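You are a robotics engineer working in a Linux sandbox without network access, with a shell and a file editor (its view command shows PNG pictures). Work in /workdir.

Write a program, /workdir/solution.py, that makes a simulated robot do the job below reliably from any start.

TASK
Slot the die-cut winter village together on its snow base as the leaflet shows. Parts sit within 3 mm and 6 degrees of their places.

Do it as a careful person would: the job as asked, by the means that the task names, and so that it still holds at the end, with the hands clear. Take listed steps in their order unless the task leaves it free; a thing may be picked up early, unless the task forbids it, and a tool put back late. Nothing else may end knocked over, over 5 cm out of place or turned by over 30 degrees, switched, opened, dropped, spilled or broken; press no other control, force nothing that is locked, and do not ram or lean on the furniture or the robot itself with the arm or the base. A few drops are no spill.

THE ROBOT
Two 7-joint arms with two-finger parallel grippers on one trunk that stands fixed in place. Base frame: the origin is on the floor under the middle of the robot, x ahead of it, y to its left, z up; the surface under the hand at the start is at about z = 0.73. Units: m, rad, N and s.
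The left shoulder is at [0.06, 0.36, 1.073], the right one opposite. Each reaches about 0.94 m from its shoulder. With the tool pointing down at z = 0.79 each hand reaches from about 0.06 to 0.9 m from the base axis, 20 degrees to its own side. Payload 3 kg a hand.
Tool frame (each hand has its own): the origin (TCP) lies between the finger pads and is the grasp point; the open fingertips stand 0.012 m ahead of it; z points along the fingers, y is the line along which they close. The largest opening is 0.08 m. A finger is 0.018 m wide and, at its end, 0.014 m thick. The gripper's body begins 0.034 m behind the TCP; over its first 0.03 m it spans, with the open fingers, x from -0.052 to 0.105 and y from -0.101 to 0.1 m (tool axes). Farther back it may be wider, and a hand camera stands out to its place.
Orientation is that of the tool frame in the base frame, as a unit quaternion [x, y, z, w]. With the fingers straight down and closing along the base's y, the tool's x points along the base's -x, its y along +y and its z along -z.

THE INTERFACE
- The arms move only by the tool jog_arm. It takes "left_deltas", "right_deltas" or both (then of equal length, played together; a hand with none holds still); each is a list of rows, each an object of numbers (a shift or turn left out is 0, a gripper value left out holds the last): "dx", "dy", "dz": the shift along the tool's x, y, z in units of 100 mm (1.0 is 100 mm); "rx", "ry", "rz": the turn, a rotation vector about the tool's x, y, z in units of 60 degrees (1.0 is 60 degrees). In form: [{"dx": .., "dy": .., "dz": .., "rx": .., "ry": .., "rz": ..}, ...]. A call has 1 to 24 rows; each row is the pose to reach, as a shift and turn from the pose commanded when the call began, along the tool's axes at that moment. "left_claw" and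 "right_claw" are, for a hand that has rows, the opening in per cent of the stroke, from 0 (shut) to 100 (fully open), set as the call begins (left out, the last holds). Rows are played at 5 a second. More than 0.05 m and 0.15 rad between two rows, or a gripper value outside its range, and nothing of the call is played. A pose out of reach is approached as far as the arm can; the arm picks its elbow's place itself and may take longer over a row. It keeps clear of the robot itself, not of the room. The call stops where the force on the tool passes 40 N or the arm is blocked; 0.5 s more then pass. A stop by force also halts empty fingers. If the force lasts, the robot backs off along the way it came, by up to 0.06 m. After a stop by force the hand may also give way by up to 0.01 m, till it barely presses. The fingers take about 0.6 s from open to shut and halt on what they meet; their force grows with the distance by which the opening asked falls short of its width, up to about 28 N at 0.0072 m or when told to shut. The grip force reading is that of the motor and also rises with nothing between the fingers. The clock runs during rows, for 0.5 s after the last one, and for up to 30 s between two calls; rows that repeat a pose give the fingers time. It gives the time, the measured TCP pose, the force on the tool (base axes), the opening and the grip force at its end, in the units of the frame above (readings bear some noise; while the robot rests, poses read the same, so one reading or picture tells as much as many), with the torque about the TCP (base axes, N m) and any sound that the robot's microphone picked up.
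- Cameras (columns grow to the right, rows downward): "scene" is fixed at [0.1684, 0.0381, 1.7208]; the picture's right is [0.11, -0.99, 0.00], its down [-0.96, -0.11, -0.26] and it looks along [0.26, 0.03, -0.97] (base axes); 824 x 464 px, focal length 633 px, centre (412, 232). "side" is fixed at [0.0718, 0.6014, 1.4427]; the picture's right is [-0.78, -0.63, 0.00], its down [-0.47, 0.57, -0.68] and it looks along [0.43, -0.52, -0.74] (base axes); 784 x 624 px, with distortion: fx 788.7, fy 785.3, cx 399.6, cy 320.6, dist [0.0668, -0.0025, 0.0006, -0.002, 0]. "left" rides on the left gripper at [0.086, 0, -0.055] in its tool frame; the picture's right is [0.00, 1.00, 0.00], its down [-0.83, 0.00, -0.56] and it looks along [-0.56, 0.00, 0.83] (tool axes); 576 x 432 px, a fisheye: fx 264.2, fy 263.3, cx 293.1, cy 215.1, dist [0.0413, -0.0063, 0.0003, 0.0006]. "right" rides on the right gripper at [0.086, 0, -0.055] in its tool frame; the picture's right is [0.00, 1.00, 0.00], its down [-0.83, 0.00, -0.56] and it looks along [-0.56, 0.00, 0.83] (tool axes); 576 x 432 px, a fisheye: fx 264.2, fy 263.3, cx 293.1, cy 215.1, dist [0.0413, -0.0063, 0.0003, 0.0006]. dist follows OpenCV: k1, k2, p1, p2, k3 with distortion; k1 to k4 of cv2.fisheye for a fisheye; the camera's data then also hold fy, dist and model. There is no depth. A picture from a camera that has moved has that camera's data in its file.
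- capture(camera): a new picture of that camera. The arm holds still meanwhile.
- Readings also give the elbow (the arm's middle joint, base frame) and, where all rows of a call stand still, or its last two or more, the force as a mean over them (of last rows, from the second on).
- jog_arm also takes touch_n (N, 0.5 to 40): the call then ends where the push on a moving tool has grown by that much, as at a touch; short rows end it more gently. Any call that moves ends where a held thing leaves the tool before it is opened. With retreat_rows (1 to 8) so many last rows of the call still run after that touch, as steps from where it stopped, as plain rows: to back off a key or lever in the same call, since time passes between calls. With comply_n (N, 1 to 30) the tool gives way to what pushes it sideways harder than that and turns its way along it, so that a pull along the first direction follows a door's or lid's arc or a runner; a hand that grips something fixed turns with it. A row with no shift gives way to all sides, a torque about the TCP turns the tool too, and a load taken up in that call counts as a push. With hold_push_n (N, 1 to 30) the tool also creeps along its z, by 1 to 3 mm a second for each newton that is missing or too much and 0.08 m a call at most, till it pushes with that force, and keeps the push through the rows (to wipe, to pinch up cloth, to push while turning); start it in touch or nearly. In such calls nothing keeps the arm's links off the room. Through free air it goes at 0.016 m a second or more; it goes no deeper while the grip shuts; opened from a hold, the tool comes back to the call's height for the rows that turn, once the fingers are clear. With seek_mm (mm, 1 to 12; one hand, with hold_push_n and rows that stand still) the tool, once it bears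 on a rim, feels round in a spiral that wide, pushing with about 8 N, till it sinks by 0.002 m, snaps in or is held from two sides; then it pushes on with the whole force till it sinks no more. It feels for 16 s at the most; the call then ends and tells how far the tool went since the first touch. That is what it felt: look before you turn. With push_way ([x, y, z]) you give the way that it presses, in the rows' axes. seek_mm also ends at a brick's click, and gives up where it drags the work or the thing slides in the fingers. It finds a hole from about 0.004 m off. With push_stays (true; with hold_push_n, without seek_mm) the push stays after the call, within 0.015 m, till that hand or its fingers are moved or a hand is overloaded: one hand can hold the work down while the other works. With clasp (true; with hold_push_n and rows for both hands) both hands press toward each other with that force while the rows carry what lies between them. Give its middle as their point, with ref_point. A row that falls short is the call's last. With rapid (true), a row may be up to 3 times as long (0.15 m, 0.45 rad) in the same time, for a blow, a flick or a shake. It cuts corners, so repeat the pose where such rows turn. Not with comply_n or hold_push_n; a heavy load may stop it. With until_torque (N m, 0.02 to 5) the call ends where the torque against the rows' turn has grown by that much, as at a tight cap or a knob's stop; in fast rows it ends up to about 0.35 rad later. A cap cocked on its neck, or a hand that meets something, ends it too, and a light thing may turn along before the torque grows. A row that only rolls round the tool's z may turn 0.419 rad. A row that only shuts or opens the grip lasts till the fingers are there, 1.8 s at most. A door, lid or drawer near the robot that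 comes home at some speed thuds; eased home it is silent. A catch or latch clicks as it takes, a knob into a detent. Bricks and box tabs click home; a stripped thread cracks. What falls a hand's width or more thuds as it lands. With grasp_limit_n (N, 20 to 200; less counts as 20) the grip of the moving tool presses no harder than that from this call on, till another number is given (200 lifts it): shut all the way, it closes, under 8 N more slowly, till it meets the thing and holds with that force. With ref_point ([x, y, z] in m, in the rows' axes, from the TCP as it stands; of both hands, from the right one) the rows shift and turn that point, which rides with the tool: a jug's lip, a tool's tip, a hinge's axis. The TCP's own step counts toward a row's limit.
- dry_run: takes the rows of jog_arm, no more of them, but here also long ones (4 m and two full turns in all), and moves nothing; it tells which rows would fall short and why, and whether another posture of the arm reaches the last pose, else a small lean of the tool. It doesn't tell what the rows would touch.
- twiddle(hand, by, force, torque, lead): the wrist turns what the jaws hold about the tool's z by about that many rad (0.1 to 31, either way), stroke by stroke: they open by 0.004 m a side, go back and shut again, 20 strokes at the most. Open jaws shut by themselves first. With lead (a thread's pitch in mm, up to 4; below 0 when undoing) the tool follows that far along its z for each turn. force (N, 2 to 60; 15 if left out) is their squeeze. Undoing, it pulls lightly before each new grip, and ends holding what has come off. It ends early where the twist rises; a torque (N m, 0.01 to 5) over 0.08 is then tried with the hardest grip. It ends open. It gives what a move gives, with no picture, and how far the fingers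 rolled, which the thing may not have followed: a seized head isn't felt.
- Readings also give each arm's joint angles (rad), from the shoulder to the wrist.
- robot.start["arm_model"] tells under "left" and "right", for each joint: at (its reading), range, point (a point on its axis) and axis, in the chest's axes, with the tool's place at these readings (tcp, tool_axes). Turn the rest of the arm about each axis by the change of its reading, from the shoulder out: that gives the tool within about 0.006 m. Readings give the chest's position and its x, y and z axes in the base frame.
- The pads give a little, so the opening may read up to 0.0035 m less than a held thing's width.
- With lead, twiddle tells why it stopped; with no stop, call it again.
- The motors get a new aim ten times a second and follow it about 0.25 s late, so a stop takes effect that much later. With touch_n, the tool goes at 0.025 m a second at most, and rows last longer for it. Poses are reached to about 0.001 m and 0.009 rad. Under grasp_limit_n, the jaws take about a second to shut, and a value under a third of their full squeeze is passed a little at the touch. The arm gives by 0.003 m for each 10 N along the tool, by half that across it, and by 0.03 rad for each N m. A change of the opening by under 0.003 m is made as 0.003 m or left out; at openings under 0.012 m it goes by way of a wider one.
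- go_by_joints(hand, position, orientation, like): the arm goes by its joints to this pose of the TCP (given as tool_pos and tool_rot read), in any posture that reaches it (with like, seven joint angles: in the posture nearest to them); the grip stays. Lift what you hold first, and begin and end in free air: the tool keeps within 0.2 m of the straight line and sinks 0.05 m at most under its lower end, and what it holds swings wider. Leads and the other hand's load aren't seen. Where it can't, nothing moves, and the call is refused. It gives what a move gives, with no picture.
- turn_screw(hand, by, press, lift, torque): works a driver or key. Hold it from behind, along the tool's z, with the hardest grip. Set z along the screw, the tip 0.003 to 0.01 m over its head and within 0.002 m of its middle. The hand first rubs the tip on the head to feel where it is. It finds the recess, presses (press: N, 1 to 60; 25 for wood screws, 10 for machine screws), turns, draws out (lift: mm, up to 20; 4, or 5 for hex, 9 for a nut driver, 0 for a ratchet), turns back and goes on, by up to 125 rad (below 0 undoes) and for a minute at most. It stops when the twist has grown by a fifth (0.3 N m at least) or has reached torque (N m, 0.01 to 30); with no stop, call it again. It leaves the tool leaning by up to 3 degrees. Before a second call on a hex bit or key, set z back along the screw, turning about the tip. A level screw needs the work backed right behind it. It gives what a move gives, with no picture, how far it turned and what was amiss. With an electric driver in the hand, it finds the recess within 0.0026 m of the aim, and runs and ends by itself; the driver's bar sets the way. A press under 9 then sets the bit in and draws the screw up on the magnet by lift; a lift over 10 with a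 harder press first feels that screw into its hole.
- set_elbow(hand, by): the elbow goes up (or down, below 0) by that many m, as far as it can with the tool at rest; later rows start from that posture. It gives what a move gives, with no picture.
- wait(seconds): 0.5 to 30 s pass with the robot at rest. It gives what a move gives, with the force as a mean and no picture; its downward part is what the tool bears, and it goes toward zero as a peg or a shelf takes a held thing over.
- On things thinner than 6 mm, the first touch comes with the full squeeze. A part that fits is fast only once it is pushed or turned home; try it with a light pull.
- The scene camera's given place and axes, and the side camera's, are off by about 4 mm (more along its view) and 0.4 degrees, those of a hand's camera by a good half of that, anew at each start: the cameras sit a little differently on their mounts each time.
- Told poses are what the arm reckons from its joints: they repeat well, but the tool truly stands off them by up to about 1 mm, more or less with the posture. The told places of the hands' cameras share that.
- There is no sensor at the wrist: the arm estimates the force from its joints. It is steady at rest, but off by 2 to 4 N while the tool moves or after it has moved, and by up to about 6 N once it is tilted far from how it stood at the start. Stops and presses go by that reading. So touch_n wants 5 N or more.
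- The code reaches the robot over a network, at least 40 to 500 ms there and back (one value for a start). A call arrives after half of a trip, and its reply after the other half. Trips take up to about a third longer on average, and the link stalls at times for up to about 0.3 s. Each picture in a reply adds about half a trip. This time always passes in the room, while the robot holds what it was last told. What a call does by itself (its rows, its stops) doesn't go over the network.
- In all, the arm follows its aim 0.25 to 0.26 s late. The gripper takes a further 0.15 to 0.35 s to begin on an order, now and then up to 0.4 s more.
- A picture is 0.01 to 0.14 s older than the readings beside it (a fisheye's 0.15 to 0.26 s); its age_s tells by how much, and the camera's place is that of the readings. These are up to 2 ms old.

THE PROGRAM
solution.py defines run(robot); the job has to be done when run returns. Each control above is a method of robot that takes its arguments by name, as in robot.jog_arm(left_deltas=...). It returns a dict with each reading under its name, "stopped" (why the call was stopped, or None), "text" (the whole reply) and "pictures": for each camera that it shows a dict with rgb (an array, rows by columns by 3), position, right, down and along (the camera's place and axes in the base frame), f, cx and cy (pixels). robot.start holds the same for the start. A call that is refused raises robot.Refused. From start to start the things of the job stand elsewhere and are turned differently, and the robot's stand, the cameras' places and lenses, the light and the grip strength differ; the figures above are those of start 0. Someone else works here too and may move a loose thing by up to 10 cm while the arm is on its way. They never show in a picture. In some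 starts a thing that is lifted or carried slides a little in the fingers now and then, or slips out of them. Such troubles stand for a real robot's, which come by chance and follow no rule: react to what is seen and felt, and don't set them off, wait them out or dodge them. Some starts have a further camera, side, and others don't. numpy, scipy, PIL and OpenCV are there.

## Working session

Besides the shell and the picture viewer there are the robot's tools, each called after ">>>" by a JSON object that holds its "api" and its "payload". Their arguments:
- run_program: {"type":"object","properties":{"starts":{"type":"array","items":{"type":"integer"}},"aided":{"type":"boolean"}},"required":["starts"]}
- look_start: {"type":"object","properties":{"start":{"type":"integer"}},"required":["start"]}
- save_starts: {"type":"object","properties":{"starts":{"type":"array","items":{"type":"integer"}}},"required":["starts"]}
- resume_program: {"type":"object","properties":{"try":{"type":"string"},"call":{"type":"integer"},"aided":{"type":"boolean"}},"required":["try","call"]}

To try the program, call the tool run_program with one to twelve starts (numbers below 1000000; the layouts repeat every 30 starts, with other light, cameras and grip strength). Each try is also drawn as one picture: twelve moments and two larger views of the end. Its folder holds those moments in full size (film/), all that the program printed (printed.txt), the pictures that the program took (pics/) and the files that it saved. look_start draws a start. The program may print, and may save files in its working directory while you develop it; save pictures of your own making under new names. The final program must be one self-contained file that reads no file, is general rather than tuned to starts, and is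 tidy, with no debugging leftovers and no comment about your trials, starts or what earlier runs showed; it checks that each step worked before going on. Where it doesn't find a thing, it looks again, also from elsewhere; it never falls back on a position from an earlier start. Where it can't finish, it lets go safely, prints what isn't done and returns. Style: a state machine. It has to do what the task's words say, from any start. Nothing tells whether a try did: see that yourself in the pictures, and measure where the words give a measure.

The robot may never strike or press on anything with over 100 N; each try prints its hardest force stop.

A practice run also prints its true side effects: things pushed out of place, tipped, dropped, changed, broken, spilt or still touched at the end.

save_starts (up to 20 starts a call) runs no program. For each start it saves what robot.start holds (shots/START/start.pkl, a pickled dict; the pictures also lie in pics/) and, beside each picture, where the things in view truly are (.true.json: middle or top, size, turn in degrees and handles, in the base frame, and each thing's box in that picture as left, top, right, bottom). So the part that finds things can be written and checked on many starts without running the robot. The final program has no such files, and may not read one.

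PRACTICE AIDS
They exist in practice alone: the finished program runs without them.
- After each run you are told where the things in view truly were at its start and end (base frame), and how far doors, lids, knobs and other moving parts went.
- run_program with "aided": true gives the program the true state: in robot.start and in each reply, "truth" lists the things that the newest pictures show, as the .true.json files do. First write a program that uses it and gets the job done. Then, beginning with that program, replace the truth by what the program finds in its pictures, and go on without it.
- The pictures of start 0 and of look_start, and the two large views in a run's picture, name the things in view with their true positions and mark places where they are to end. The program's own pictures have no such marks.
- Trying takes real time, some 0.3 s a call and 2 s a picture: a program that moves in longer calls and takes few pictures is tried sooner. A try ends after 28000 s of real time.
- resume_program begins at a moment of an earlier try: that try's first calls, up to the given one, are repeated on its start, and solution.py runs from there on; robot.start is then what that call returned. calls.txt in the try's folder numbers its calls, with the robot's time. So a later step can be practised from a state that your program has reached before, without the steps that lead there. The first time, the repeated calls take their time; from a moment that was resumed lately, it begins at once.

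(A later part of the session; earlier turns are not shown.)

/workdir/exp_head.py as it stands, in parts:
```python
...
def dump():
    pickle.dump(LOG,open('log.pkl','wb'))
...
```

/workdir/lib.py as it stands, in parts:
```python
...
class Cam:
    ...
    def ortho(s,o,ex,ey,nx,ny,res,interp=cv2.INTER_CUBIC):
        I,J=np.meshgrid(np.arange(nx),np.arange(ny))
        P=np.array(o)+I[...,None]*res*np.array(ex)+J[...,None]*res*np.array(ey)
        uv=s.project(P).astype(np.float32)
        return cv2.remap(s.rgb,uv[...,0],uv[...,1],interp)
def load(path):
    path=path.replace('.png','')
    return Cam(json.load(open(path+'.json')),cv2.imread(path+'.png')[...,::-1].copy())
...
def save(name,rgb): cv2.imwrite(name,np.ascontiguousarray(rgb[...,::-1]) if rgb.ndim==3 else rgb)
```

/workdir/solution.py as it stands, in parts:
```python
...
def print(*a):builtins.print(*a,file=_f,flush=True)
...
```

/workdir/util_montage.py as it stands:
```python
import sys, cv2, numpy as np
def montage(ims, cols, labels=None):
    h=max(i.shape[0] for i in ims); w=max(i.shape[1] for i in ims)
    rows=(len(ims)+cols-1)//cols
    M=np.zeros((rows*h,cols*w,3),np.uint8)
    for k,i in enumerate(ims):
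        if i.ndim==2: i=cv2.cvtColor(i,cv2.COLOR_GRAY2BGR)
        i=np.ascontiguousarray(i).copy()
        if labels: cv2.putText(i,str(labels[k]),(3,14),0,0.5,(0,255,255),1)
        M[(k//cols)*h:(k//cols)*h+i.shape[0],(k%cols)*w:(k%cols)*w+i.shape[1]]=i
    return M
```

View /workdir/runs/007_start5/film.png

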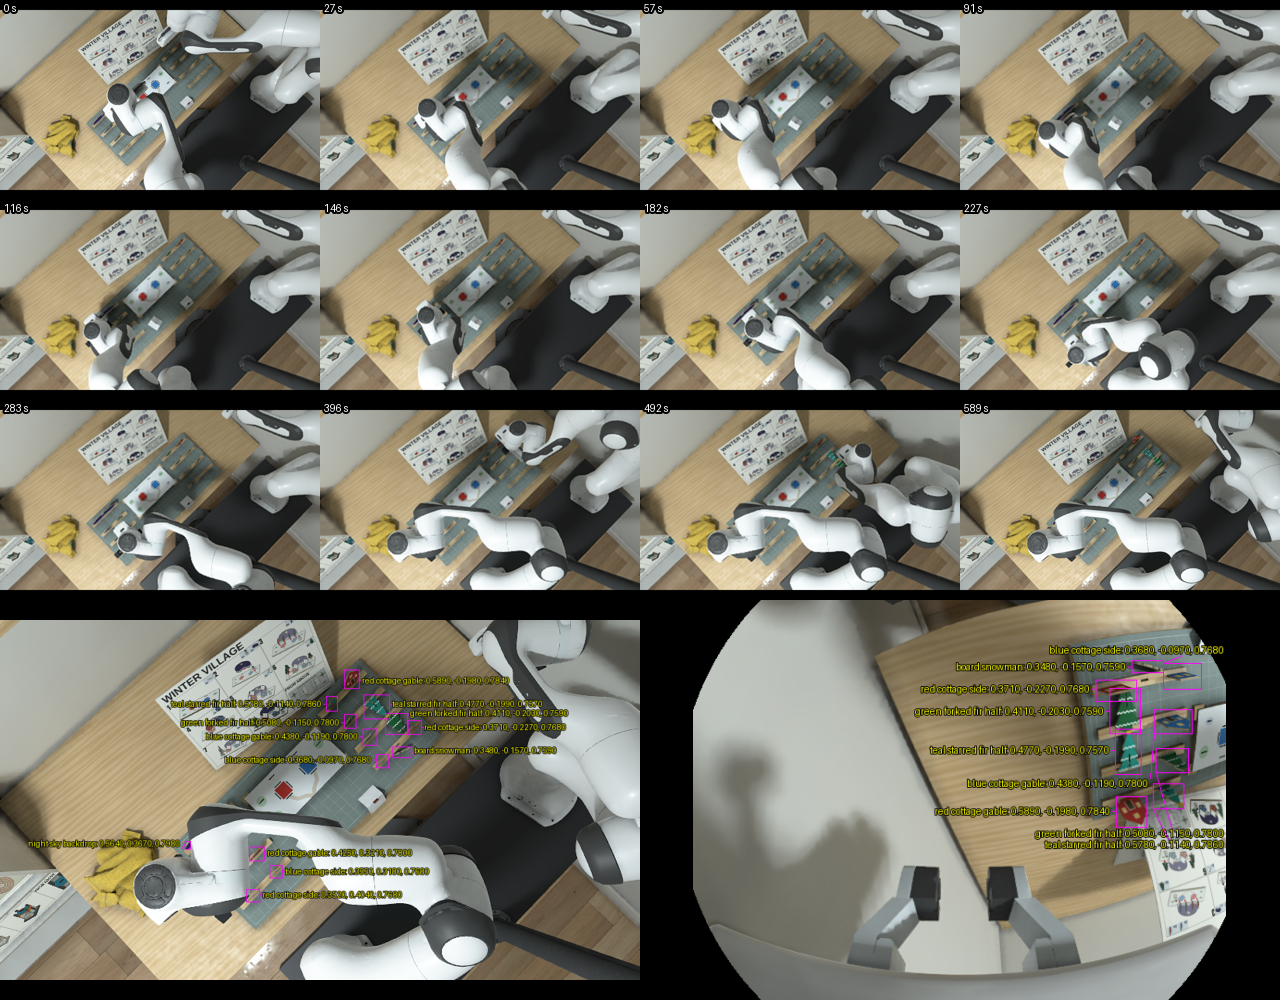

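```bash
cd /workdir
python -c "
from lib import *
from util_montage import montage
ims=[];lab=[]
for s in (1,2,4,7,10,16,18,27,29):
  L=pickle.load(open(f'runs/007_start{s}/log.pkl','rb'))
  row=[]
  seen=set()
  for l in L:
    if l['tag'].endswith('look'):
      n=l['tag'][:-5]
      if n in seen: continue
      seen.add(n)
      c=Cam(l['pic']);p=l['cmd'][0]
      w=160 if 'backdrop' in n else 60
      row.append((n,c.ortho([p[0]-.0015,p[1]+w/2000,.756+.095],[0,-1,0],[0,0,-1],w*2,210,.0005)))
  row.sort(key=lambda a:a[0])
  ims.append(np.hstack([r[1] for r in row]))
M=np.vstack(ims[:6]);save('v/a.png',M);print(M.shape)
"
```

```text
(1260, 1160, 3)
```

View /workdir/v/a.png

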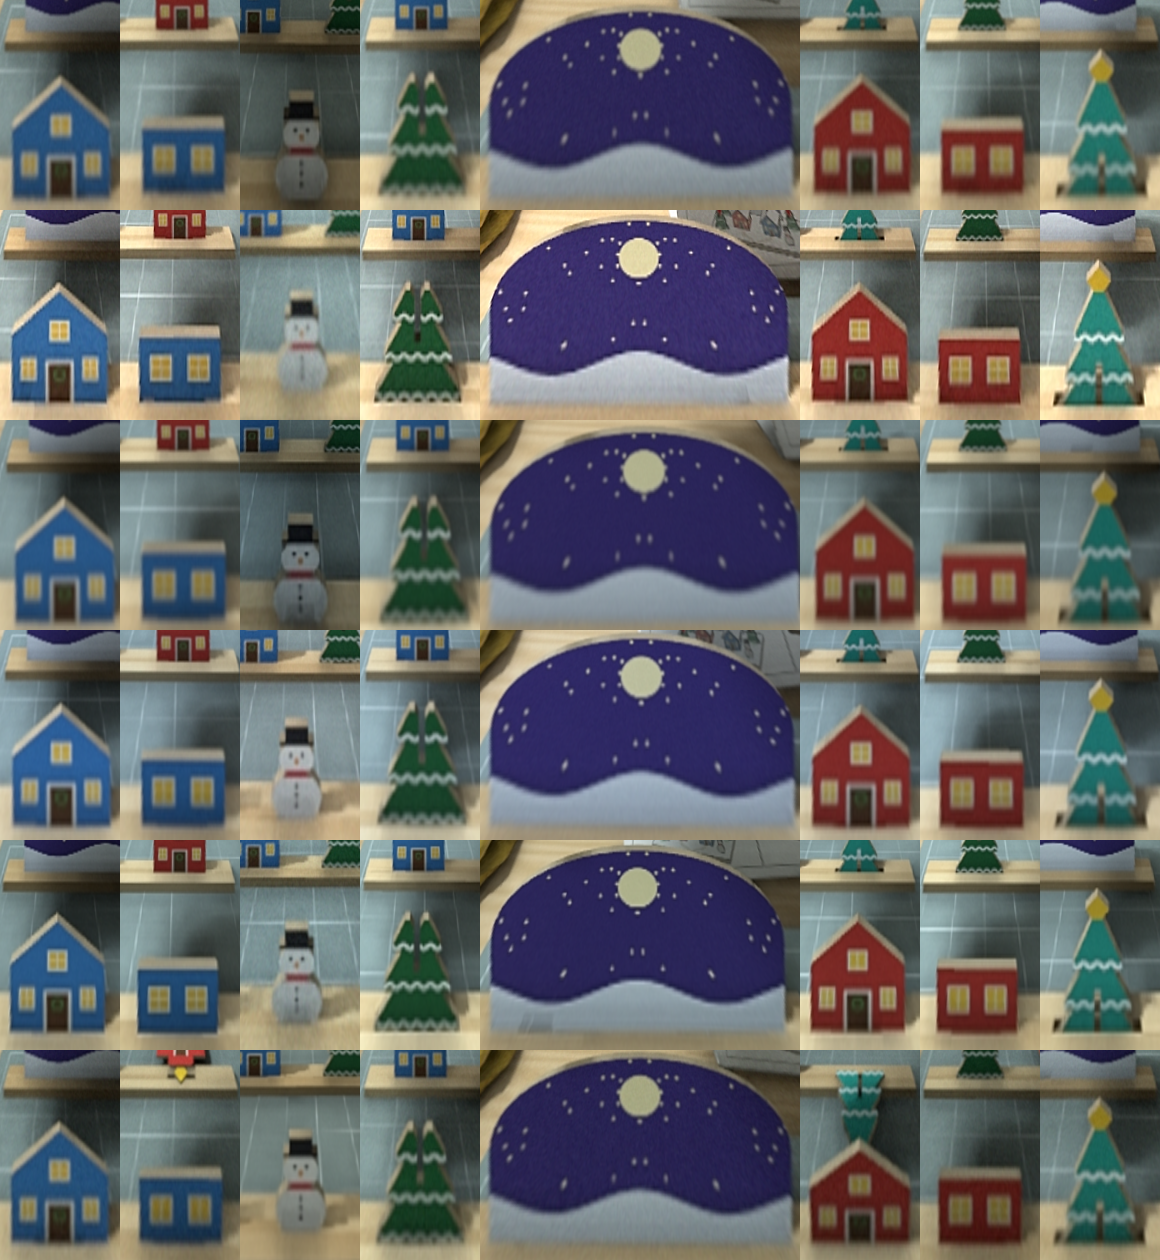

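```bash
cd /workdir; python -c "
from lib import *
from util_montage import montage
ims=[];lab=[]
for s in (2,7,16):
  L=pickle.load(open(f'runs/007_start{s}/log.pkl','rb'))
  for l in L:
    if l['tag']=='front':
      ims.append(cv2.resize(l['pic']['rgb'][:330,:,::-1],None,fx=.7,fy=.7,interpolation=cv2.INTER_AREA));lab.append(f'{s} {l[\"side\"]}')
cv2.imwrite('v/a.png',montage(ims,4,lab))
"
```

```text
(no output)
```

View /workdir/v/a.png

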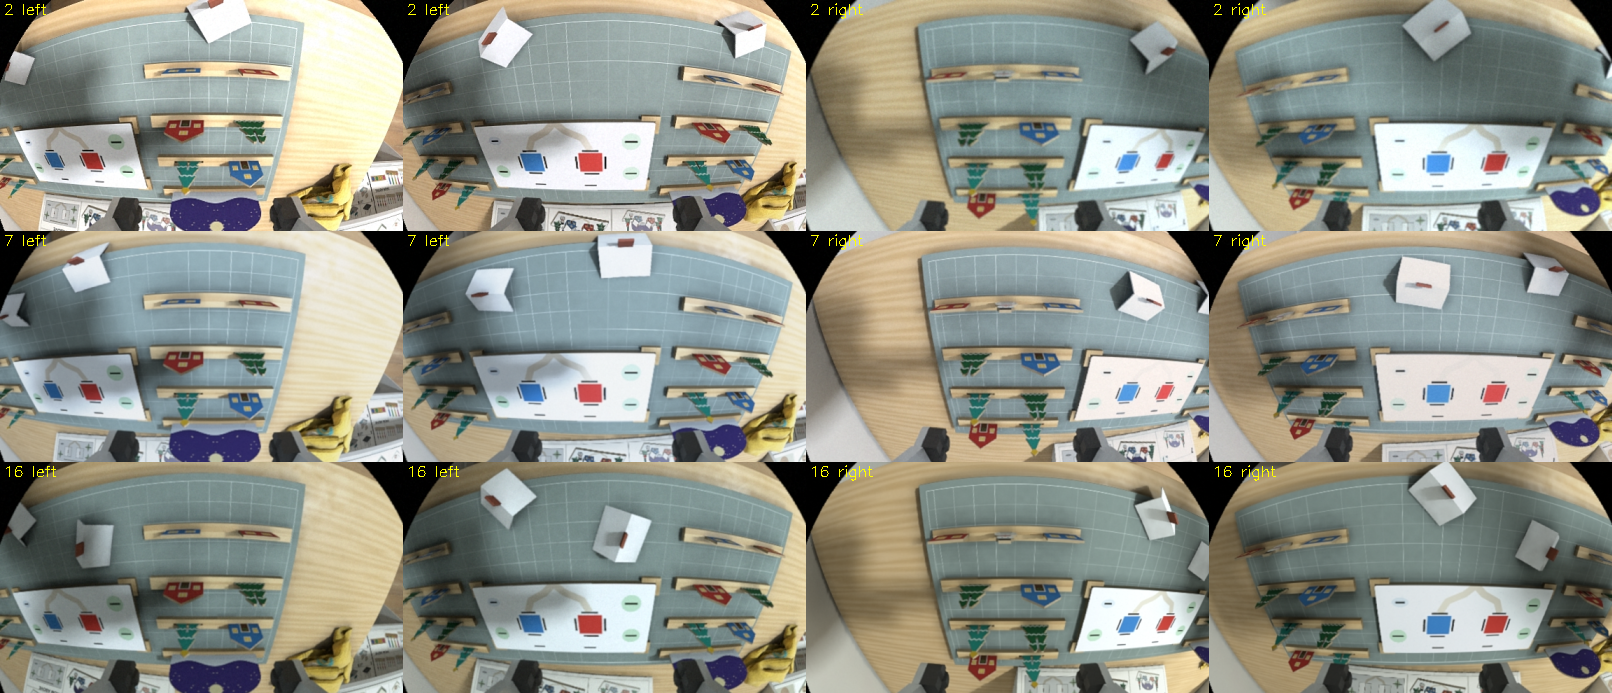

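```bash
mkdir -p /workdir/src; cd /workdir; cat > src/a_head.py <<'E'
"""Slots the die-cut winter village together on its snow base, in the leaflet's order."""
import math
from dataclasses import dataclass, field
from enum import Enum, auto

import cv2
import numpy as np
from scipy.ndimage import gaussian_filter1d, maximum_filter
from scipy.optimize import least_squares, minimize
from scipy.spatial.transform import Rotation

MM = 0.001
UP = np.array([0.0, 0.0, 1.0])


def turn(axis, degrees):
    return Rotation.from_euler(axis, degrees, degrees=True).as_matrix()


def rotation(vector):
    return Rotation.from_rotvec(vector).as_matrix()


def rotvec(matrix):
    return Rotation.from_matrix(matrix).as_rotvec()


class Pose:
    """A rigid placement: position p and rotation matrix R."""

    def __init__(self, p=(0, 0, 0), R=np.eye(3)):
        self.p = np.array(p, float)
        self.R = np.array(R, float)

    def __matmul__(self, other):
        return Pose(self.p + self.R @ other.p, self.R @ other.R)

    def __call__(self, points):
        return np.asarray(points) @ self.R.T + self.p

    def inverse(self):
        return Pose(-self.R.T @ self.p, self.R.T)

    def shifted(self, by):
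        return Pose(self.p + by, self.R)

    def raised(self, by):
        return Pose(self.p + UP * by, self.R)

    def at_height(self, z):
        return Pose([self.p[0], self.p[1], z], self.R)

    @property
    def yaw(self):
        return math.degrees(math.atan2(self.R[1, 0], self.R[0, 0]))


def flat_pose(x, y, z, yaw):
    return Pose([x, y, z], turn('z', yaw))

E
cat > src/c_picture.py <<'E'

# ---------------------------------------------------------------- pictures

def opponent(rgb):
    """Brightness and two colour axes in which a colour cast or a shadow is only an offset."""
    r, g, b = np.moveaxis(np.log(np.asarray(rgb, np.float32) + 25), -1, 0)
    return np.stack([(r + g + b) / 3, r - g, b - (r + g) / 2], -1)


class Picture:
    """A camera picture with its lens model and its place in the robot's frame."""

    def __init__(self, data, mount=Pose()):
        axes = np.array([data['right'], data['down'], data['along']], float).T
        u, _, vt = np.linalg.svd(axes)
        self.told = Pose(data['position'], u @ vt)
        self.pose = self.told @ mount
        self.focal = np.array([data['f'], data.get('fy', data['f'])])
        self.centre = np.array([data['cx'], data['cy']])
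        self.dist = np.array(data.get('dist', np.zeros(5)), float)
        self.fisheye = data.get('model') == 'fisheye'
        self.rgb = np.asarray(data['rgb'], np.float32)
        self.colour = opponent(self.rgb)

    def project(self, points, pose=None):
        pose = pose or self.pose
        x, y, z = np.moveaxis((np.asarray(points) - pose.p) @ pose.R, -1, 0)
        k = self.dist
        if self.fisheye:
            r = np.hypot(x, y) + 1e-9
            t = np.minimum(np.arctan2(r, z), 1.5)
            t2 = t * t
            gain = t * (1 + t2 * (k[0] + t2 * (k[1] + t2 * (k[2] + t2 * k[3])))) / r
            a, b = x * gain, y * gain
        else:
            x, y = x / np.maximum(z, 1e-3), y / np.maximum(z, 1e-3)
            r2 = np.minimum(x * x + y * y, 1.5)
            gain = 1 + r2 * (k[0] + r2 * (k[1] + r2 * k[4]))
            a = x * gain + 2 * k[2] * x * y + k[3] * (r2 + 2 * x * x)
            b = y * gain + 2 * k[3] * x * y + k[2] * (r2 + 2 * y * y)
        return np.stack([a, b], -1) * self.focal + self.centre

    def shows(self, uv):
        """Whether pixels lie inside the frame and the lens's image circle."""
        rows, columns = self.rgb.shape[:2]
        inside = (uv[..., 0] > 2) & (uv[..., 0] < columns - 3) & (uv[..., 1] > 2) & (uv[..., 1] < rows - 3)
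        if self.fisheye:
            inside &= np.linalg.norm((uv - self.centre) / self.focal, axis=-1) < 1.08
        return inside

    @staticmethod
    def sample(image, uv):
        """Bilinear values of an image at any array of pixels."""
        flat = np.asarray(uv, np.float32).reshape(-1, 2)
        count = len(flat)
        grid = np.zeros((-(-count // 512) * 512, 2), np.float32)
        grid[:count] = flat
        values = cv2.remap(image, grid.reshape(-1, 512, 2), None, cv2.INTER_LINEAR, borderMode=cv2.BORDER_REPLICATE)
        return values.reshape(len(grid), -1)[:count].reshape(uv.shape[:-1] + image.shape[2:])

    def plan_view(self, origin, xs, ys, blur=0.0):
        """The colours on a level grid about a pose, as an array [x, y, channel], and where they are seen."""
        grid = np.stack(np.meshgrid(xs, ys, [0.0], indexing='ij'), -1)[:, :, 0]
        uv = self.project(origin(grid))
        image = cv2.GaussianBlur(self.colour, (0, 0), blur) if blur else self.colour
        return self.sample(image, uv), self.shows(uv)

E
cat > src/d_base.py <<'E'

# ---------------------------------------------------------------- finding the base

def search_base(picture, height):
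    """The best match of the base's print anywhere in front of the robot: (score, pose)."""
    step = 2 * MM
    drawing = np.full((75, 150, 3), MAT, np.float32)
    drawing[5:70, 5:145] = SNOW
    for (x, y), colour in zip(COTTAGES.values(), (RED, BLUE)):
        i, j = round(37.5 + x / 2), round(75 + y / 2)
        drawing[i - 9:i + 9, j - 9:j + 9] = colour
    template = cv2.GaussianBlur(opponent(drawing), (0, 0), 1)
    xs, ys = np.arange(-0.36, 0.36, step), np.arange(-0.5, 0.5, step)
    best = (-1.0, None)
    for yaw in range(-20, 21, 4):
        origin = flat_pose(0.55, 0, height, yaw)
        view, seen = picture.plan_view(origin, xs, ys)
        if seen.sum() < template.size / 3:
            continue
        view[~seen] = view[seen].mean(0)
        view += np.random.default_rng(0).normal(0, 0.01, view.shape).astype(np.float32)
        _, score, _, (j, i) = cv2.minMaxLoc(cv2.matchTemplate(view, template, cv2.TM_CCOEFF_NORMED))
        if score > best[0]:
            best = (score, origin @ Pose([xs[i] + 37 * step, ys[j] + 74.5 * step, 0]))
    return best


def base_edges(filled=()):
    """Points on the edges of the base, its squares and its open slots, and the way to their white side."""
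    boxes = [(*slot.centre, *slot.size, 1, 2) for slot in SLOTS if slot not in filled]
    boxes += [(x, y, SQUARE, SQUARE, 1, 2) for x, y in COTTAGES.values()]
    boxes += [(0, 0, *BASE_SIZE, -1, 24)]
    points, normals = [], []
    for x, y, depth, width, sign, corner in boxes:
        for normal, reach, length in (((1, 0), depth, width), ((-1, 0), depth, width),
                                      ((0, 1), width, depth), ((0, -1), width, depth)):
            normal = np.array([*normal, 0.0])
            half = max(length / 2 - corner, 0)
            for along in np.linspace(-half, half, int(half / (1 if sign > 0 else 1.5)) + 1):
                points.append([x, y, 0] + normal * reach / 2 + np.cross(UP, normal) * along)
                normals.append(normal * sign)
    return np.array(points) * MM, np.array(normals)


@dataclass
class EdgeMatch:
    """Model points with the pixels at which a picture shows their edges."""
    points: np.ndarray
    pixels: np.ndarray
    normals: np.ndarray

    def errors(self, picture, pose, camera=None):
        return ((picture.project(pose(self.points), camera) - self.pixels) * self.normals).sum(1)


def match_edges(picture, pose, points, normals, reach):
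    """Finds the strongest rise in whiteness within `reach` pixels of each model edge point."""
    uv = picture.project(pose(points))
    along = picture.project(pose(points + np.cross(UP, normals) * 0.1 * MM)) - uv
    across = np.stack([along[:, 1], -along[:, 0]], 1) / (np.linalg.norm(along, axis=1, keepdims=True) + 1e-9)
    per_mm = ((picture.project(pose(points + normals * MM)) - uv) * across).sum(1)
    across *= np.sign(per_mm)[:, None]
    steps = np.arange(-reach - 2, reach + 2.01, 0.25)
    white = picture.rgb.min(2)
    profile = picture.sample(white, uv[:, None] + across[:, None] * steps[:, None])
    rise = gaussian_filter1d(profile, 2.5, axis=1, order=1) * 4
    k = rise[:, 8:-8].argmax(1) + 8
    before, peak, after = (rise[np.arange(len(k)), k + d] for d in (-1, 0, 1))
    offset = steps[k] + 0.125 * (before - after) / np.minimum(before - 2 * peak + after, -1e-6)
    good = ((peak > 0.06 * profile.max(1) + 1) & (peak >= before) & (peak >= after)
            & (np.abs(per_mm) > 0.7) & picture.shows(uv))
    return EdgeMatch(points[good], (uv + across * offset[:, None])[good], across[good])


def fit_base(picture, pose, points, normals, level, reaches=(6, 3, 2)):
    """Fits the base to a picture, as a level board of known height or freely: (pose, inlying edges)."""
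    free = [2, 3, 4] if level else list(range(6))

    def moved(x):
        change = np.zeros(6)
        change[free] = x[1:]
        return pose @ Pose(change[3:] * MM, rotation(change[:3] * 0.01))

    for reach in reaches:
        match = match_edges(picture, pose, points, normals, reach)
        if len(match.points) < 30:
            return pose, match
        fit = least_squares(lambda x: np.append(match.errors(picture, moved(x)) + x[0], [x[0], *x[1:] * 0.02]),
                            np.zeros(len(free) + 1), loss='cauchy', f_scale=reach / 6)
        pose = moved(fit.x)
    keep = np.abs(fit.fun[:len(match.points)]) < 0.7
    return pose, EdgeMatch(match.points[keep], match.pixels[keep], match.normals[keep])


def calibrate(views, base, top=None):
    """The camera's offset from its told place, and the base, from views at several turns of the hand.

    Turning the hand shows all but the camera's height, which follows from the base's felt height `top`.
    """
    def unpack(x):
        return Pose(x[3:6] * MM, rotation(x[:3] * MM)), base @ Pose(x[9:12] * MM, rotation(x[6:9] * MM))

    def errors(x):
        mount, pose = unpack(x)
        misfit = [match.errors(picture, pose, picture.told @ mount) + x[12] for picture, match in views]
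        height = [] if top is None else [(pose.p[2] - top) / MM * 3] * 10
        return np.concatenate(misfit + [x[:6] * 0.02, height])

    start = least_squares(errors, np.zeros(13))
    fit = least_squares(errors, start.x, loss='cauchy', f_scale=0.4)
    return (*unpack(fit.x), float(np.median(np.abs(fit.fun))))

E
cat > src/b_kit.py <<'E'

MAT, SNOW = (120, 140, 140), (235, 235, 240)
RED, BLUE = (190, 50, 45), (60, 120, 200)
BASE_SIZE = (130, 280)
SQUARE = 36.2
COTTAGES = {'red': (4, 48), 'blue': (4, -48)}
@dataclass(frozen=True)
class Slot:
    centre: tuple
    size: tuple
W=3.15
SLOTS=[Slot((53,45),(W,20.4)),Slot((53,-45),(W,20.4)),Slot((26,112),(W,18.5)),Slot((-34,108),(W,18.5)),Slot((26,-112),(W,18.5)),Slot((-38,-106),(W,13.4))]
for y in(48,-48): SLOTS+=[Slot((26.5,y),(W,24.4)),Slot((-18.5,y),(W,24.4)),Slot((4,y+22.5),(24.4,W)),Slot((4,y-22.5),(24.4,W))]
E
cat > build.sh <<'E'
#!/bin/bash
cd /workdir; cat src/[a-y]_*.py > core.py
E
chmod +x build.sh; ./build.sh
cat > t_cal.py <<'E'
from core import *
import pickle,time,glob
out={}
for s in (1,2,4,5,7,10,16,18,27,29):
    L=pickle.load(open(f'runs/007_start{s}/log.pkl','rb'))
    P,N=base_edges()
    for side in('left','right'):
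        t=time.time()
        ov=[l for l in L if l['side']==side and l['tag']=='over'][0]
        sc,b0=search_base(Picture(ov['pic']),.757)
        views=[]
        for l in L:
            if l['side']==side and l['tag']=='cal':
                p=Picture(l['pic']);sc2,b=search_base(p,.757)
                uv=p.project(b(P));ok=uv[:,1]<265
                b,m=fit_base(p,b,P[ok],N[ok],False,(8,4,2,2));views.append((p,m,b,sc2,ok.sum()))
        mount,base,res=calibrate([v[:2] for v in views],views[0][2],.7578)
        print(s,side,'%.2f'%sc,(b0.p*1e3).round(),b0.yaw.__round__(),[(len(v[1].points),int(v[4]),round(v[3],2)) for v in views],(mount.p*1e3).round(1),(rotvec(mount.R)*1e3).round(1),(base.p*1e3).round(1),np.degrees(rotvec(base.R)).round(2),round(res,2),round(time.time()-t,1))
        out[s,side]=(mount.p,mount.R,base.p,base.R)
pickle.dump(out,open('cal007.pkl','wb'))
E
python t_cal.py
```

```text
1 left 0.84 [484.   3. 757.] 0 [(646, 646, 0.82), (562, 595, 0.77), (646, 646, 0.78)] [83.2 56.2 36.4] [  -1.3 -755.4 1116.1] [495.    4.9 757.8] [  0.19  -0.16 -77.1 ] 0.11 2.8
1 right 0.81 [482.   5. 757.] 0 [(646, 646, 0.8), (540, 568, 0.78), (646, 646, 0.8)] [-14.2   1.6   0. ] [  -6.4  102.1 -156.2] [483.9   4.4 757.8] [-0.04 -0.07 10.56] 0.13 2.3
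2 left 0.76 [586.   5. 757.] 0 [(646, 646, 0.77), (554, 583, 0.72), (646, 646, 0.73)] [-27.7   5.1   0.7] [   2.6  183.9 -268. ] [583.6   3.4 757.8] [ 0.1  -0.1  18.65] 0.16 2.4
2 right 0.80 [588.   5. 757.] 0 [(642, 646, 0.8), (538, 566, 0.79), (646, 646, 0.81)] [22.4  0.7 -1.8] [  -1.6 -139.2  209.2] [587.    5.9 757.8] [  0.09   0.09 -14.45] 0.15 2.4
4 left 0.85 [482.   3. 757.] 0 [(646, 646, 0.82), (558, 592, 0.79), (646, 646, 0.8)] [-42.3  11.1   7. ] [ 2.000e-01  3.074e+02 -4.471e+02] [482.9   1.1 757.8] [-0.05  0.05 31.03] 0.12 2.2
4 right 0.79 [482.   7. 757.] 0 [(646, 646, 0.78), (540, 568, 0.77), (646, 646, 0.77)] [17.9  4.5  3.8] [   5.  -127.5  188.5] [486.2   5.  757.8] [ -0.03   0.18 -13.11] 0.13 2.2
5 left 0.89 [482. 103. 757.] 0 [(646, 646, 0.79), (554, 588, 0.75), (646, 646, 0.76)] [19.4  4.   2.4] [  -0.6 -121.4  186.1] [486.6 106.5 757.8] [ -0.07   0.03 -12.9 ] 0.12 2.3
5 right 0.84 [484. 105. 757.] 0 [(646, 646, 0.76), (540, 568, 0.72), (646, 646, 0.73)] [0.2 0.5 1.2] [-0.2  1.9  5.2] [484.8 104.7 757.8] [ 0.09  0.01 -0.41] 0.18 2.1
7 left 0.78 [634. -97. 757.] 0 [(646, 646, 0.81), (555, 586, 0.76), (646, 646, 0.78)] [ 1.7 -0.5  0. ] [-0.6 -3.5  2.7] [634.1 -95.  757.8] [-0.11 -0.09 -0.53] 0.15 1.9
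7 right 0.78 [636. -95. 757.] 0 [(646, 646, 0.8), (537, 565, 0.8), (646, 646, 0.77)] [ 0.2  0.5 -6.4] [ 3.3  1.  -4.9] [634.7 -93.3 757.8] [ 0.1  -0.05  0.31] 0.13 1.9
10 left 0.78 [584. -41. 757.] 0 [(646, 646, 0.78), (559, 588, 0.73), (646, 646, 0.72)] [-2.2  0.3 -4.2] [-1.7  0.2 -1.4] [584.9 -45.7 757.8] [ 0.   -0.08  0.07] 0.15 2.1
10 right 0.79 [586. -43. 757.] 0 [(646, 646, 0.8), (536, 564, 0.79), (646, 646, 0.78)] [-80.2  38.1  24.3] [-8.000e-01  6.139e+02 -8.999e+02] [581.  -51.7 757.8] [-2.000e-02  2.400e-01  6.229e+01] 0.13 2.6
16 left 0.83 [534. -95. 757.] 0 [(646, 646, 0.8), (558, 592, 0.76), (646, 646, 0.75)] [29.1  5.5  3.8] [   2.5 -193.6  286.5] [537.9 -93.  757.8] [  0.06  -0.   -19.94] 0.13 2.1
16 right 0.83 [536. -95. 757.] 0 [(646, 646, 0.79), (538, 566, 0.78), (646, 646, 0.79)] [-16.8  -0.9  -1.4] [  -3.   102.9 -148.9] [534.5 -96.2 757.8] [ 0.02  0.05 10.38] 0.12 2.1
18 left 0.81 [484. -45. 757.] 0 [(646, 646, 0.82), (555, 588, 0.78), (646, 646, 0.76)] [29.3  4.1  4. ] [  -4.  -190.7  275. ] [487.8 -43.6 757.8] [ -0.06   0.22 -18.83] 0.12 2.5
18 right 0.80 [484. -47. 757.] 0 [(646, 646, 0.81), (540, 568, 0.79), (646, 646, 0.79)] [20.9  1.9 -1.4] [  -4.1 -129.7  190.4] [486.  -44.7 757.8] [ -0.04  -0.07 -13.32] 0.11 2.3
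27 left 0.88 [586. 103. 757.] 0 [(646, 646, 0.84), (555, 586, 0.78), (646, 646, 0.81)] [-11.9   0.7  -0.3] [ 1.000e-01  8.210e+01 -1.132e+02] [584.3 104.6 757.8] [ 0.08 -0.15  8.16] 0.12 2.0
27 right 0.83 [584. 101. 757.] 0 [(646, 646, 0.74), (540, 568, 0.72), (646, 646, 0.76)] [87.5 81.6 50. ] [  -7.7 -947.  1388. ] [595.4 103.4 757.8] [ -0.19  -0.46 -96.25] 0.14 2.5
29 left 0.80 [636.  51. 757.] 0 [(646, 646, 0.77), (548, 588, 0.77), (646, 646, 0.76)] [-11.4  -0.3   7.2] [   0.4   92.4 -143.4] [633.8  54.3 757.8] [-0.03 -0.02  9.9 ] 0.16 2.2
29 right 0.78 [632.  59. 757.] 0 [(646, 646, 0.76), (540, 568, 0.74), (646, 646, 0.74)] [-70.9  34.5  24.7] [  -2.2  565.6 -837.7] [632.8  48.6 757.8] [-1.60e-01 -3.00e-02  5.78e+01] 0.14 2.4
```

```bash
cd /workdir; sed -i "s/if l\['side'\]==side and l\['tag'\]=='cal':/if l['side']==side and (l['tag']=='cal' or l['tag']=='front' and abs(l['cmd'][0][1]-b0.p[1])<.1):/; s/\[(len(v\[1\].points),int(v\[4\]),round(v\[3\],2)) for v in views\],//" t_cal.py; python t_cal.py
```

```text
1 left 0.84 [484.   3. 757.] 0 [ 0.7  1.2 -0.9] [ 0.3  0.9 -1.7] [485.1   5.2 757.8] [-0.02  0.03  0.26] 0.15 2.9
1 right 0.81 [482.   5. 757.] 0 [ 1.   0.6 -0.6] [-6.3  0.8 -7.4] [484.8   5.5 757.8] [-0.07 -0.11  0.25] 0.13 2.8
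2 left 0.76 [586.   5. 757.] 0 [-0.4  1.4 -1.9] [ 3.2  2.4 -0.9] [584.8   5.4 757.8] [ 0.08 -0.04  0.17] 0.16 2.8
2 right 0.80 [588.   5. 757.] 0 [ 1.2 -1.  -3.3] [ 2.2 -2.7  4.6] [585.7   4.9 757.8] [ 0.01  0.11 -0.31] 0.18 2.7
4 left 0.85 [482.   3. 757.] 0 [0.9 1.4 0.6] [-1.7  3.3  0.6] [484.5   4.9 757.8] [-0.09  0.05  0.02] 0.14 2.3
4 right 0.79 [482.   7. 757.] 0 [-0.6  2.9  2.7] [ 5.   0.5 -0.1] [485.    4.  757.8] [-0.    0.15 -0.05] 0.13 2.3
5 left 0.89 [482. 103. 757.] 0 [0.9 2.3 1.1] [0.9 3.9 3. ] [485.4 105.5 757.8] [-0.05 -0.02 -0.19] 0.13 2.5
5 right 0.84 [484. 105. 757.] 0 [-0.6  0.3  1.2] [-1.   7.1 -1.6] [484.7 104.7 757.8] [ 0.1  -0.06  0.07] 0.17 2.6
7 left 0.78 [634. -97. 757.] 0 [ 1.1 -0.8 -0. ] [-2.3  0.6 -4.3] [634.  -95.  757.8] [-0.13 -0.11 -0.05] 0.15 2.5
7 right 0.78 [636. -95. 757.] 0 [ 0.2  0.2 -6.5] [ 2.   0.4 -2.2] [634.7 -93.3 757.8] [ 0.12 -0.11  0.15] 0.14 2.5
10 left 0.78 [584. -41. 757.] 0 [-2.5  0.5 -4.2] [-0.9  1.8 -3.7] [584.9 -45.8 757.8] [ 0.02 -0.11  0.23] 0.15 2.4
10 right 0.79 [586. -43. 757.] 0 [-2.  -3.  -3.4] [-3.2  5.6 -0.3] [583.5 -43.3 757.8] [0.03 0.23 0.02] 0.16 2.5
16 left 0.83 [534. -95. 757.] 0 [0.1 0.9 0.8] [ 1.5  4.2 -7. ] [535.7 -94.1 757.8] [0.05 0.01 0.35] 0.13 2.4
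16 right 0.83 [536. -95. 757.] 0 [-0.9 -2.6 -2.3] [-4.6  1.5  1.3] [535.3 -95.3 757.8] [ 0.03 -0.   -0.02] 0.13 2.3
18 left 0.81 [484. -45. 757.] 0 [1.6 0.1 1.1] [-2.4 -3.9  3.4] [485.7 -45.  757.8] [-0.07  0.16  0.04] 0.14 2.3
18 right 0.80 [484. -47. 757.] 0 [ 0.5 -0.8 -3. ] [-6.3  3.2 -2.6] [484.6 -45.7 757.8] [ 0.01 -0.13  0.09] 0.13 2.4
27 left 0.88 [586. 103. 757.] 0 [ 0.2  0.3 -0.7] [1.2 3.2 3.1] [585.  105.2 757.8] [ 0.08 -0.11  0.11] 0.13 2.3
27 right 0.83 [584. 101. 757.] 0 [-0.1  1.1 -5. ] [-4.1  4.9  0.9] [585.8 105.4 757.8] [-0.02 -0.33  0.08] 0.21 2.4
29 left 0.80 [636.  51. 757.] 0 [ 2.6 -1.1  6.8] [-0.2 -2.8 -4.5] [634.6  55.1 757.8] [-0.06 -0.06  0.27] 0.17 2.4
29 right 0.78 [632.  59. 757.] 0 [-2.1  0.4  2.2] [-5.9  1.1 -0.3] [635.3  55.3 757.8] [ 0.04 -0.05 -0.12] 0.17 2.4
```

```bash
cd /workdir; cat > t_tex.py <<'E'
from core import *
import pickle
cal=pickle.load(open('cal007.pkl','rb'))
acc={}
for s in (1,2,4,7,10,16,18,29):
    L=pickle.load(open(f'runs/007_start{s}/log.pkl','rb'))
    for l in L:
        if l['tag'].endswith('look'):
            n=l['tag'][:-5];mp,mR,bp,bR=cal[s,l['side']]
            p=Picture(l['pic'],Pose(mp,mR));c=l['cmd'][0]
            w=160 if 'backdrop' in n else 60
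            u=(np.arange(w*6)+.5)/6-w/2;h=95-(np.arange(100*6)+.5)/6
            U,H=np.meshgrid(u,h)
            P=np.stack([c[0]-.0015+0*U,c[1]-U*MM,.756+H*MM],-1)
            uv=p.project(P).astype(np.float32)
            im=cv2.remap(p.rgb,uv,None,cv2.INTER_CUBIC)
            g=cv2.Laplacian(cv2.GaussianBlur(p.rgb.mean(2),(0,0),.8),cv2.CV_32F)[20:260,200:380]
            acc.setdefault(n,[]).append((np.abs(g).mean()/p.rgb.mean(),im))
out=[]
for n in sorted(acc):
    ims=[a[1] for a in sorted(acc[n],key=lambda a:-a[0])];ims=ims[:max(3,len(ims)//3)]
    ref=(ims[0]+ims[0][:,::-1])/2;tot=0;sh=[]
    for im in ims:
        for f in(im,im[:,::-1].copy()):
            top=dict(blue=230,red=230,board=280,green=230,teal=140,night=30)[n.split()[0]]+(150 if 'side' in n else 0)
            m=cv2.matchTemplate(f,ref[top:-40,30:-30].copy(),cv2.TM_CCOEFF_NORMED)[max(top-25,0):top+25];_,_,_,(a,b)=cv2.minMaxLoc(m)
            a-=30;b+=max(top-25,0)-top;sh.append((a,b))
            tot=tot+cv2.warpAffine(f,np.float32([[1,0,-a],[0,1,-b]]),f.shape[1::-1],borderMode=cv2.BORDER_REPLICATE)
    dy=np.mean(sh,0)[1];tot=cv2.warpAffine(tot/len(sh),np.float32([[1,0,0],[0,1,dy]]),tot.shape[1::-1],borderMode=cv2.BORDER_REPLICATE)
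    out.append((n,tot))
pickle.dump(dict(out),open('tex.pkl','wb'))
def grid(im):
    im=np.clip(im*1.15,0,255).astype(np.uint8).copy();w=im.shape[1]
    for h in range(0,95,10):
        y=(95-h)*6;cv2.line(im,(0,y),(8,y),(255,0,255),1);cv2.line(im,(w//2-3,y),(w//2+3,y),(255,0,255),1);cv2.putText(im,str(h),(9,y+4),0,.35,(255,0,255),1)
    for u in range(0,80,10):
        for y in range(30,600,60):cv2.circle(im,(w//2+u*6,y),1,(255,0,255),-1)
    return im
d=dict(out)
A=np.hstack([grid(d[k]) for k in('red cottage gable','blue cottage side','green forked fir half','teal starred fir half')])
B=np.hstack([grid(d[k]) for k in d if 'backdrop' in k or 'snowman' in k]);B=np.pad(B,((0,0),(0,A.shape[1]-B.shape[1]),(0,0)))
cv2.imwrite('v/a.png',np.vstack([A,B])[...,::-1])
E
python t_tex.py
```

```text
(no output)
```

View /workdir/v/a.png

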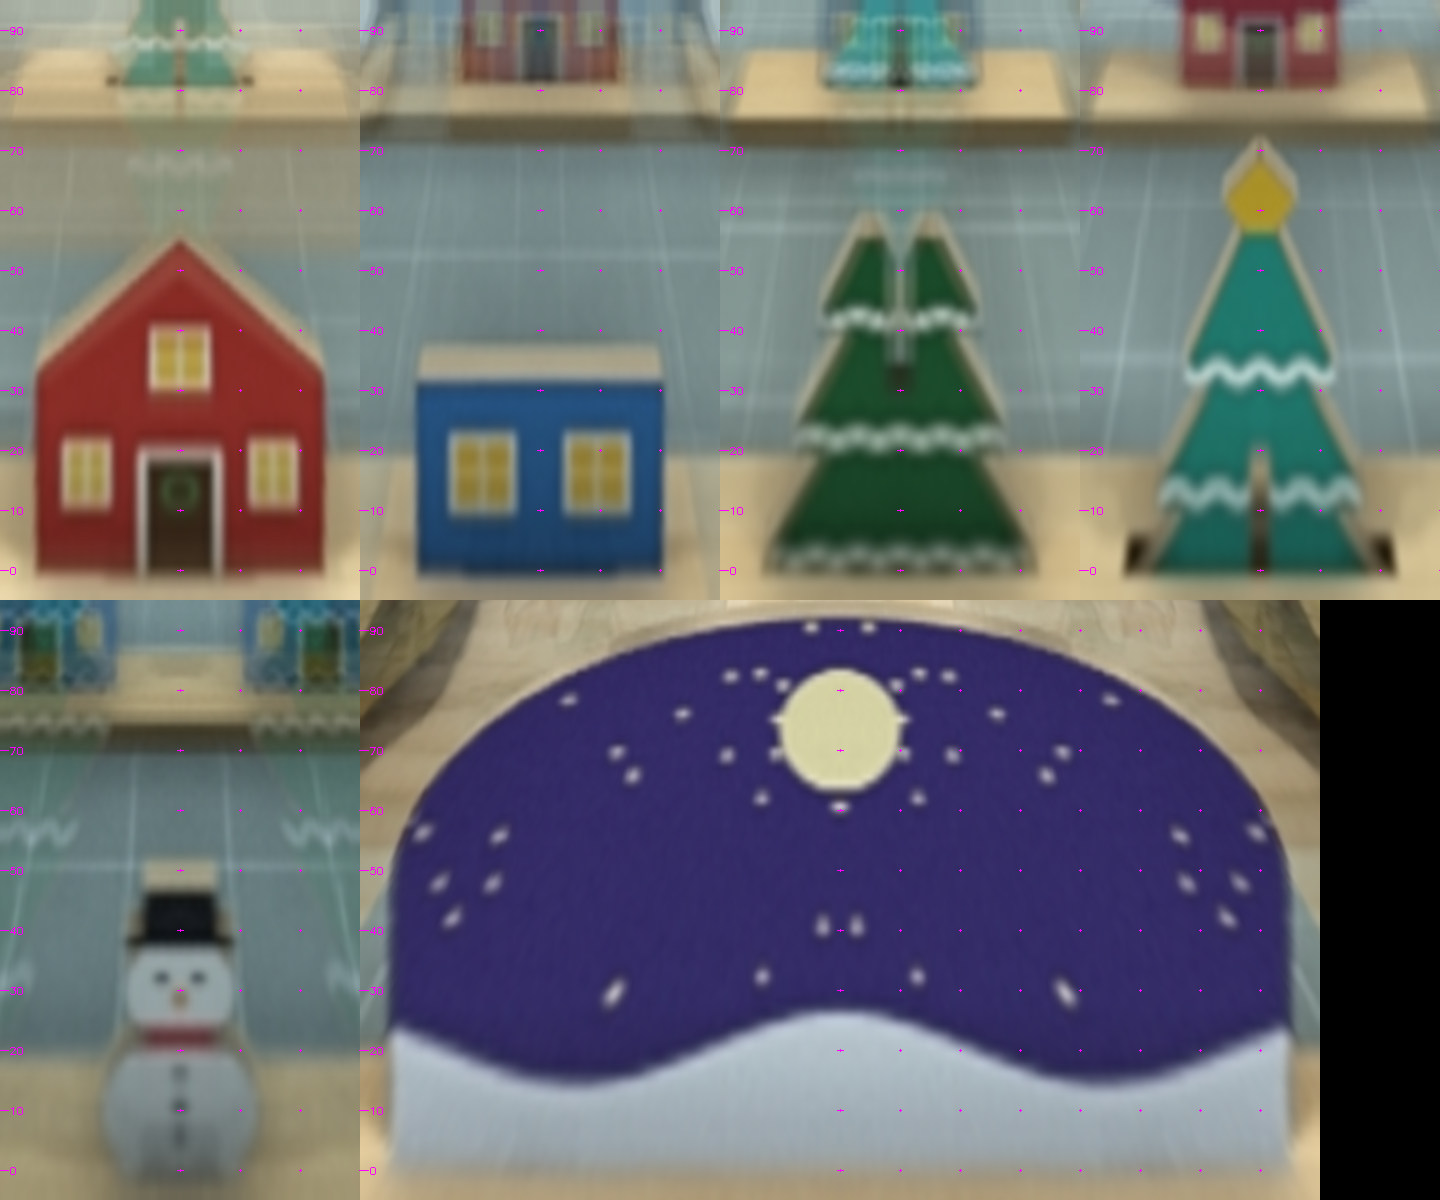

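```bash
cd /workdir; cat > t_roof0.py <<'E'
from core import *
import pickle
from util_montage import montage
cal=pickle.load(open('cal007.pkl','rb'))
ims=[];lab=[]
for s,side,k,(u,v) in[(16,'left',1,(312,102)),(16,'left',1,(150,52)),(16,'right',1,(333,46)),(16,'right',1,(468,118)),(16,'left',0,(135,118)),(2,'left',1,(145,55)),(7,'right',1,(305,72)),(7,'left',1,(125,82))]:
    L=pickle.load(open(f'runs/007_start{s}/log.pkl','rb'))
    l=[l for l in L if l['side']==side and l['tag']=='front'][k]
    im=cv2.warpAffine(l['pic']['rgb'],np.float32([[4,0,-4*(u-50)],[0,4,-4*(v-50)]]),(400,400),flags=cv2.INTER_CUBIC)
    ims.append(im[...,::-1]);lab.append(f'{s}{side[0]}{k} {u-50},{v-50}')
cv2.imwrite('v/a.png',montage(ims,4,lab))
T=pickle.load(open('runs/007_start2/log.pkl','rb'))[0]['truth']
seen=set()
for t in T:
    if t['name'] not in seen: seen.add(t['name']);print(t['name'],t['centre'],t['size'],t['foot_top_z'])
E
python t_roof0.py
```

```text
night sky backdrop [0.66, 0.267, 0.798] [0.15, 0.003, 0.1] [0.747, 0.848]
red cottage side [0.45, 0.31, 0.768] [0.041, 0.003, 0.041] [0.747, 0.788]
red cottage gable [0.52, 0.224, 0.78] [0.048, 0.003, 0.064] [0.747, 0.812]
blue cottage side [0.45, 0.224, 0.768] [0.041, 0.003, 0.041] [0.747, 0.788]
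blue cottage gable [0.59, 0.31, 0.78] [0.048, 0.003, 0.064] [0.747, 0.812]
green forked fir half [0.52, 0.31, 0.78] [0.044, 0.003, 0.064] [0.747, 0.812]
teal starred fir half [0.59, 0.224, 0.786] [0.044, 0.003, 0.078] [0.747, 0.825]
board snowman [0.45, -0.257, 0.776] [0.026, 0.003, 0.056] [0.747, 0.804]
```

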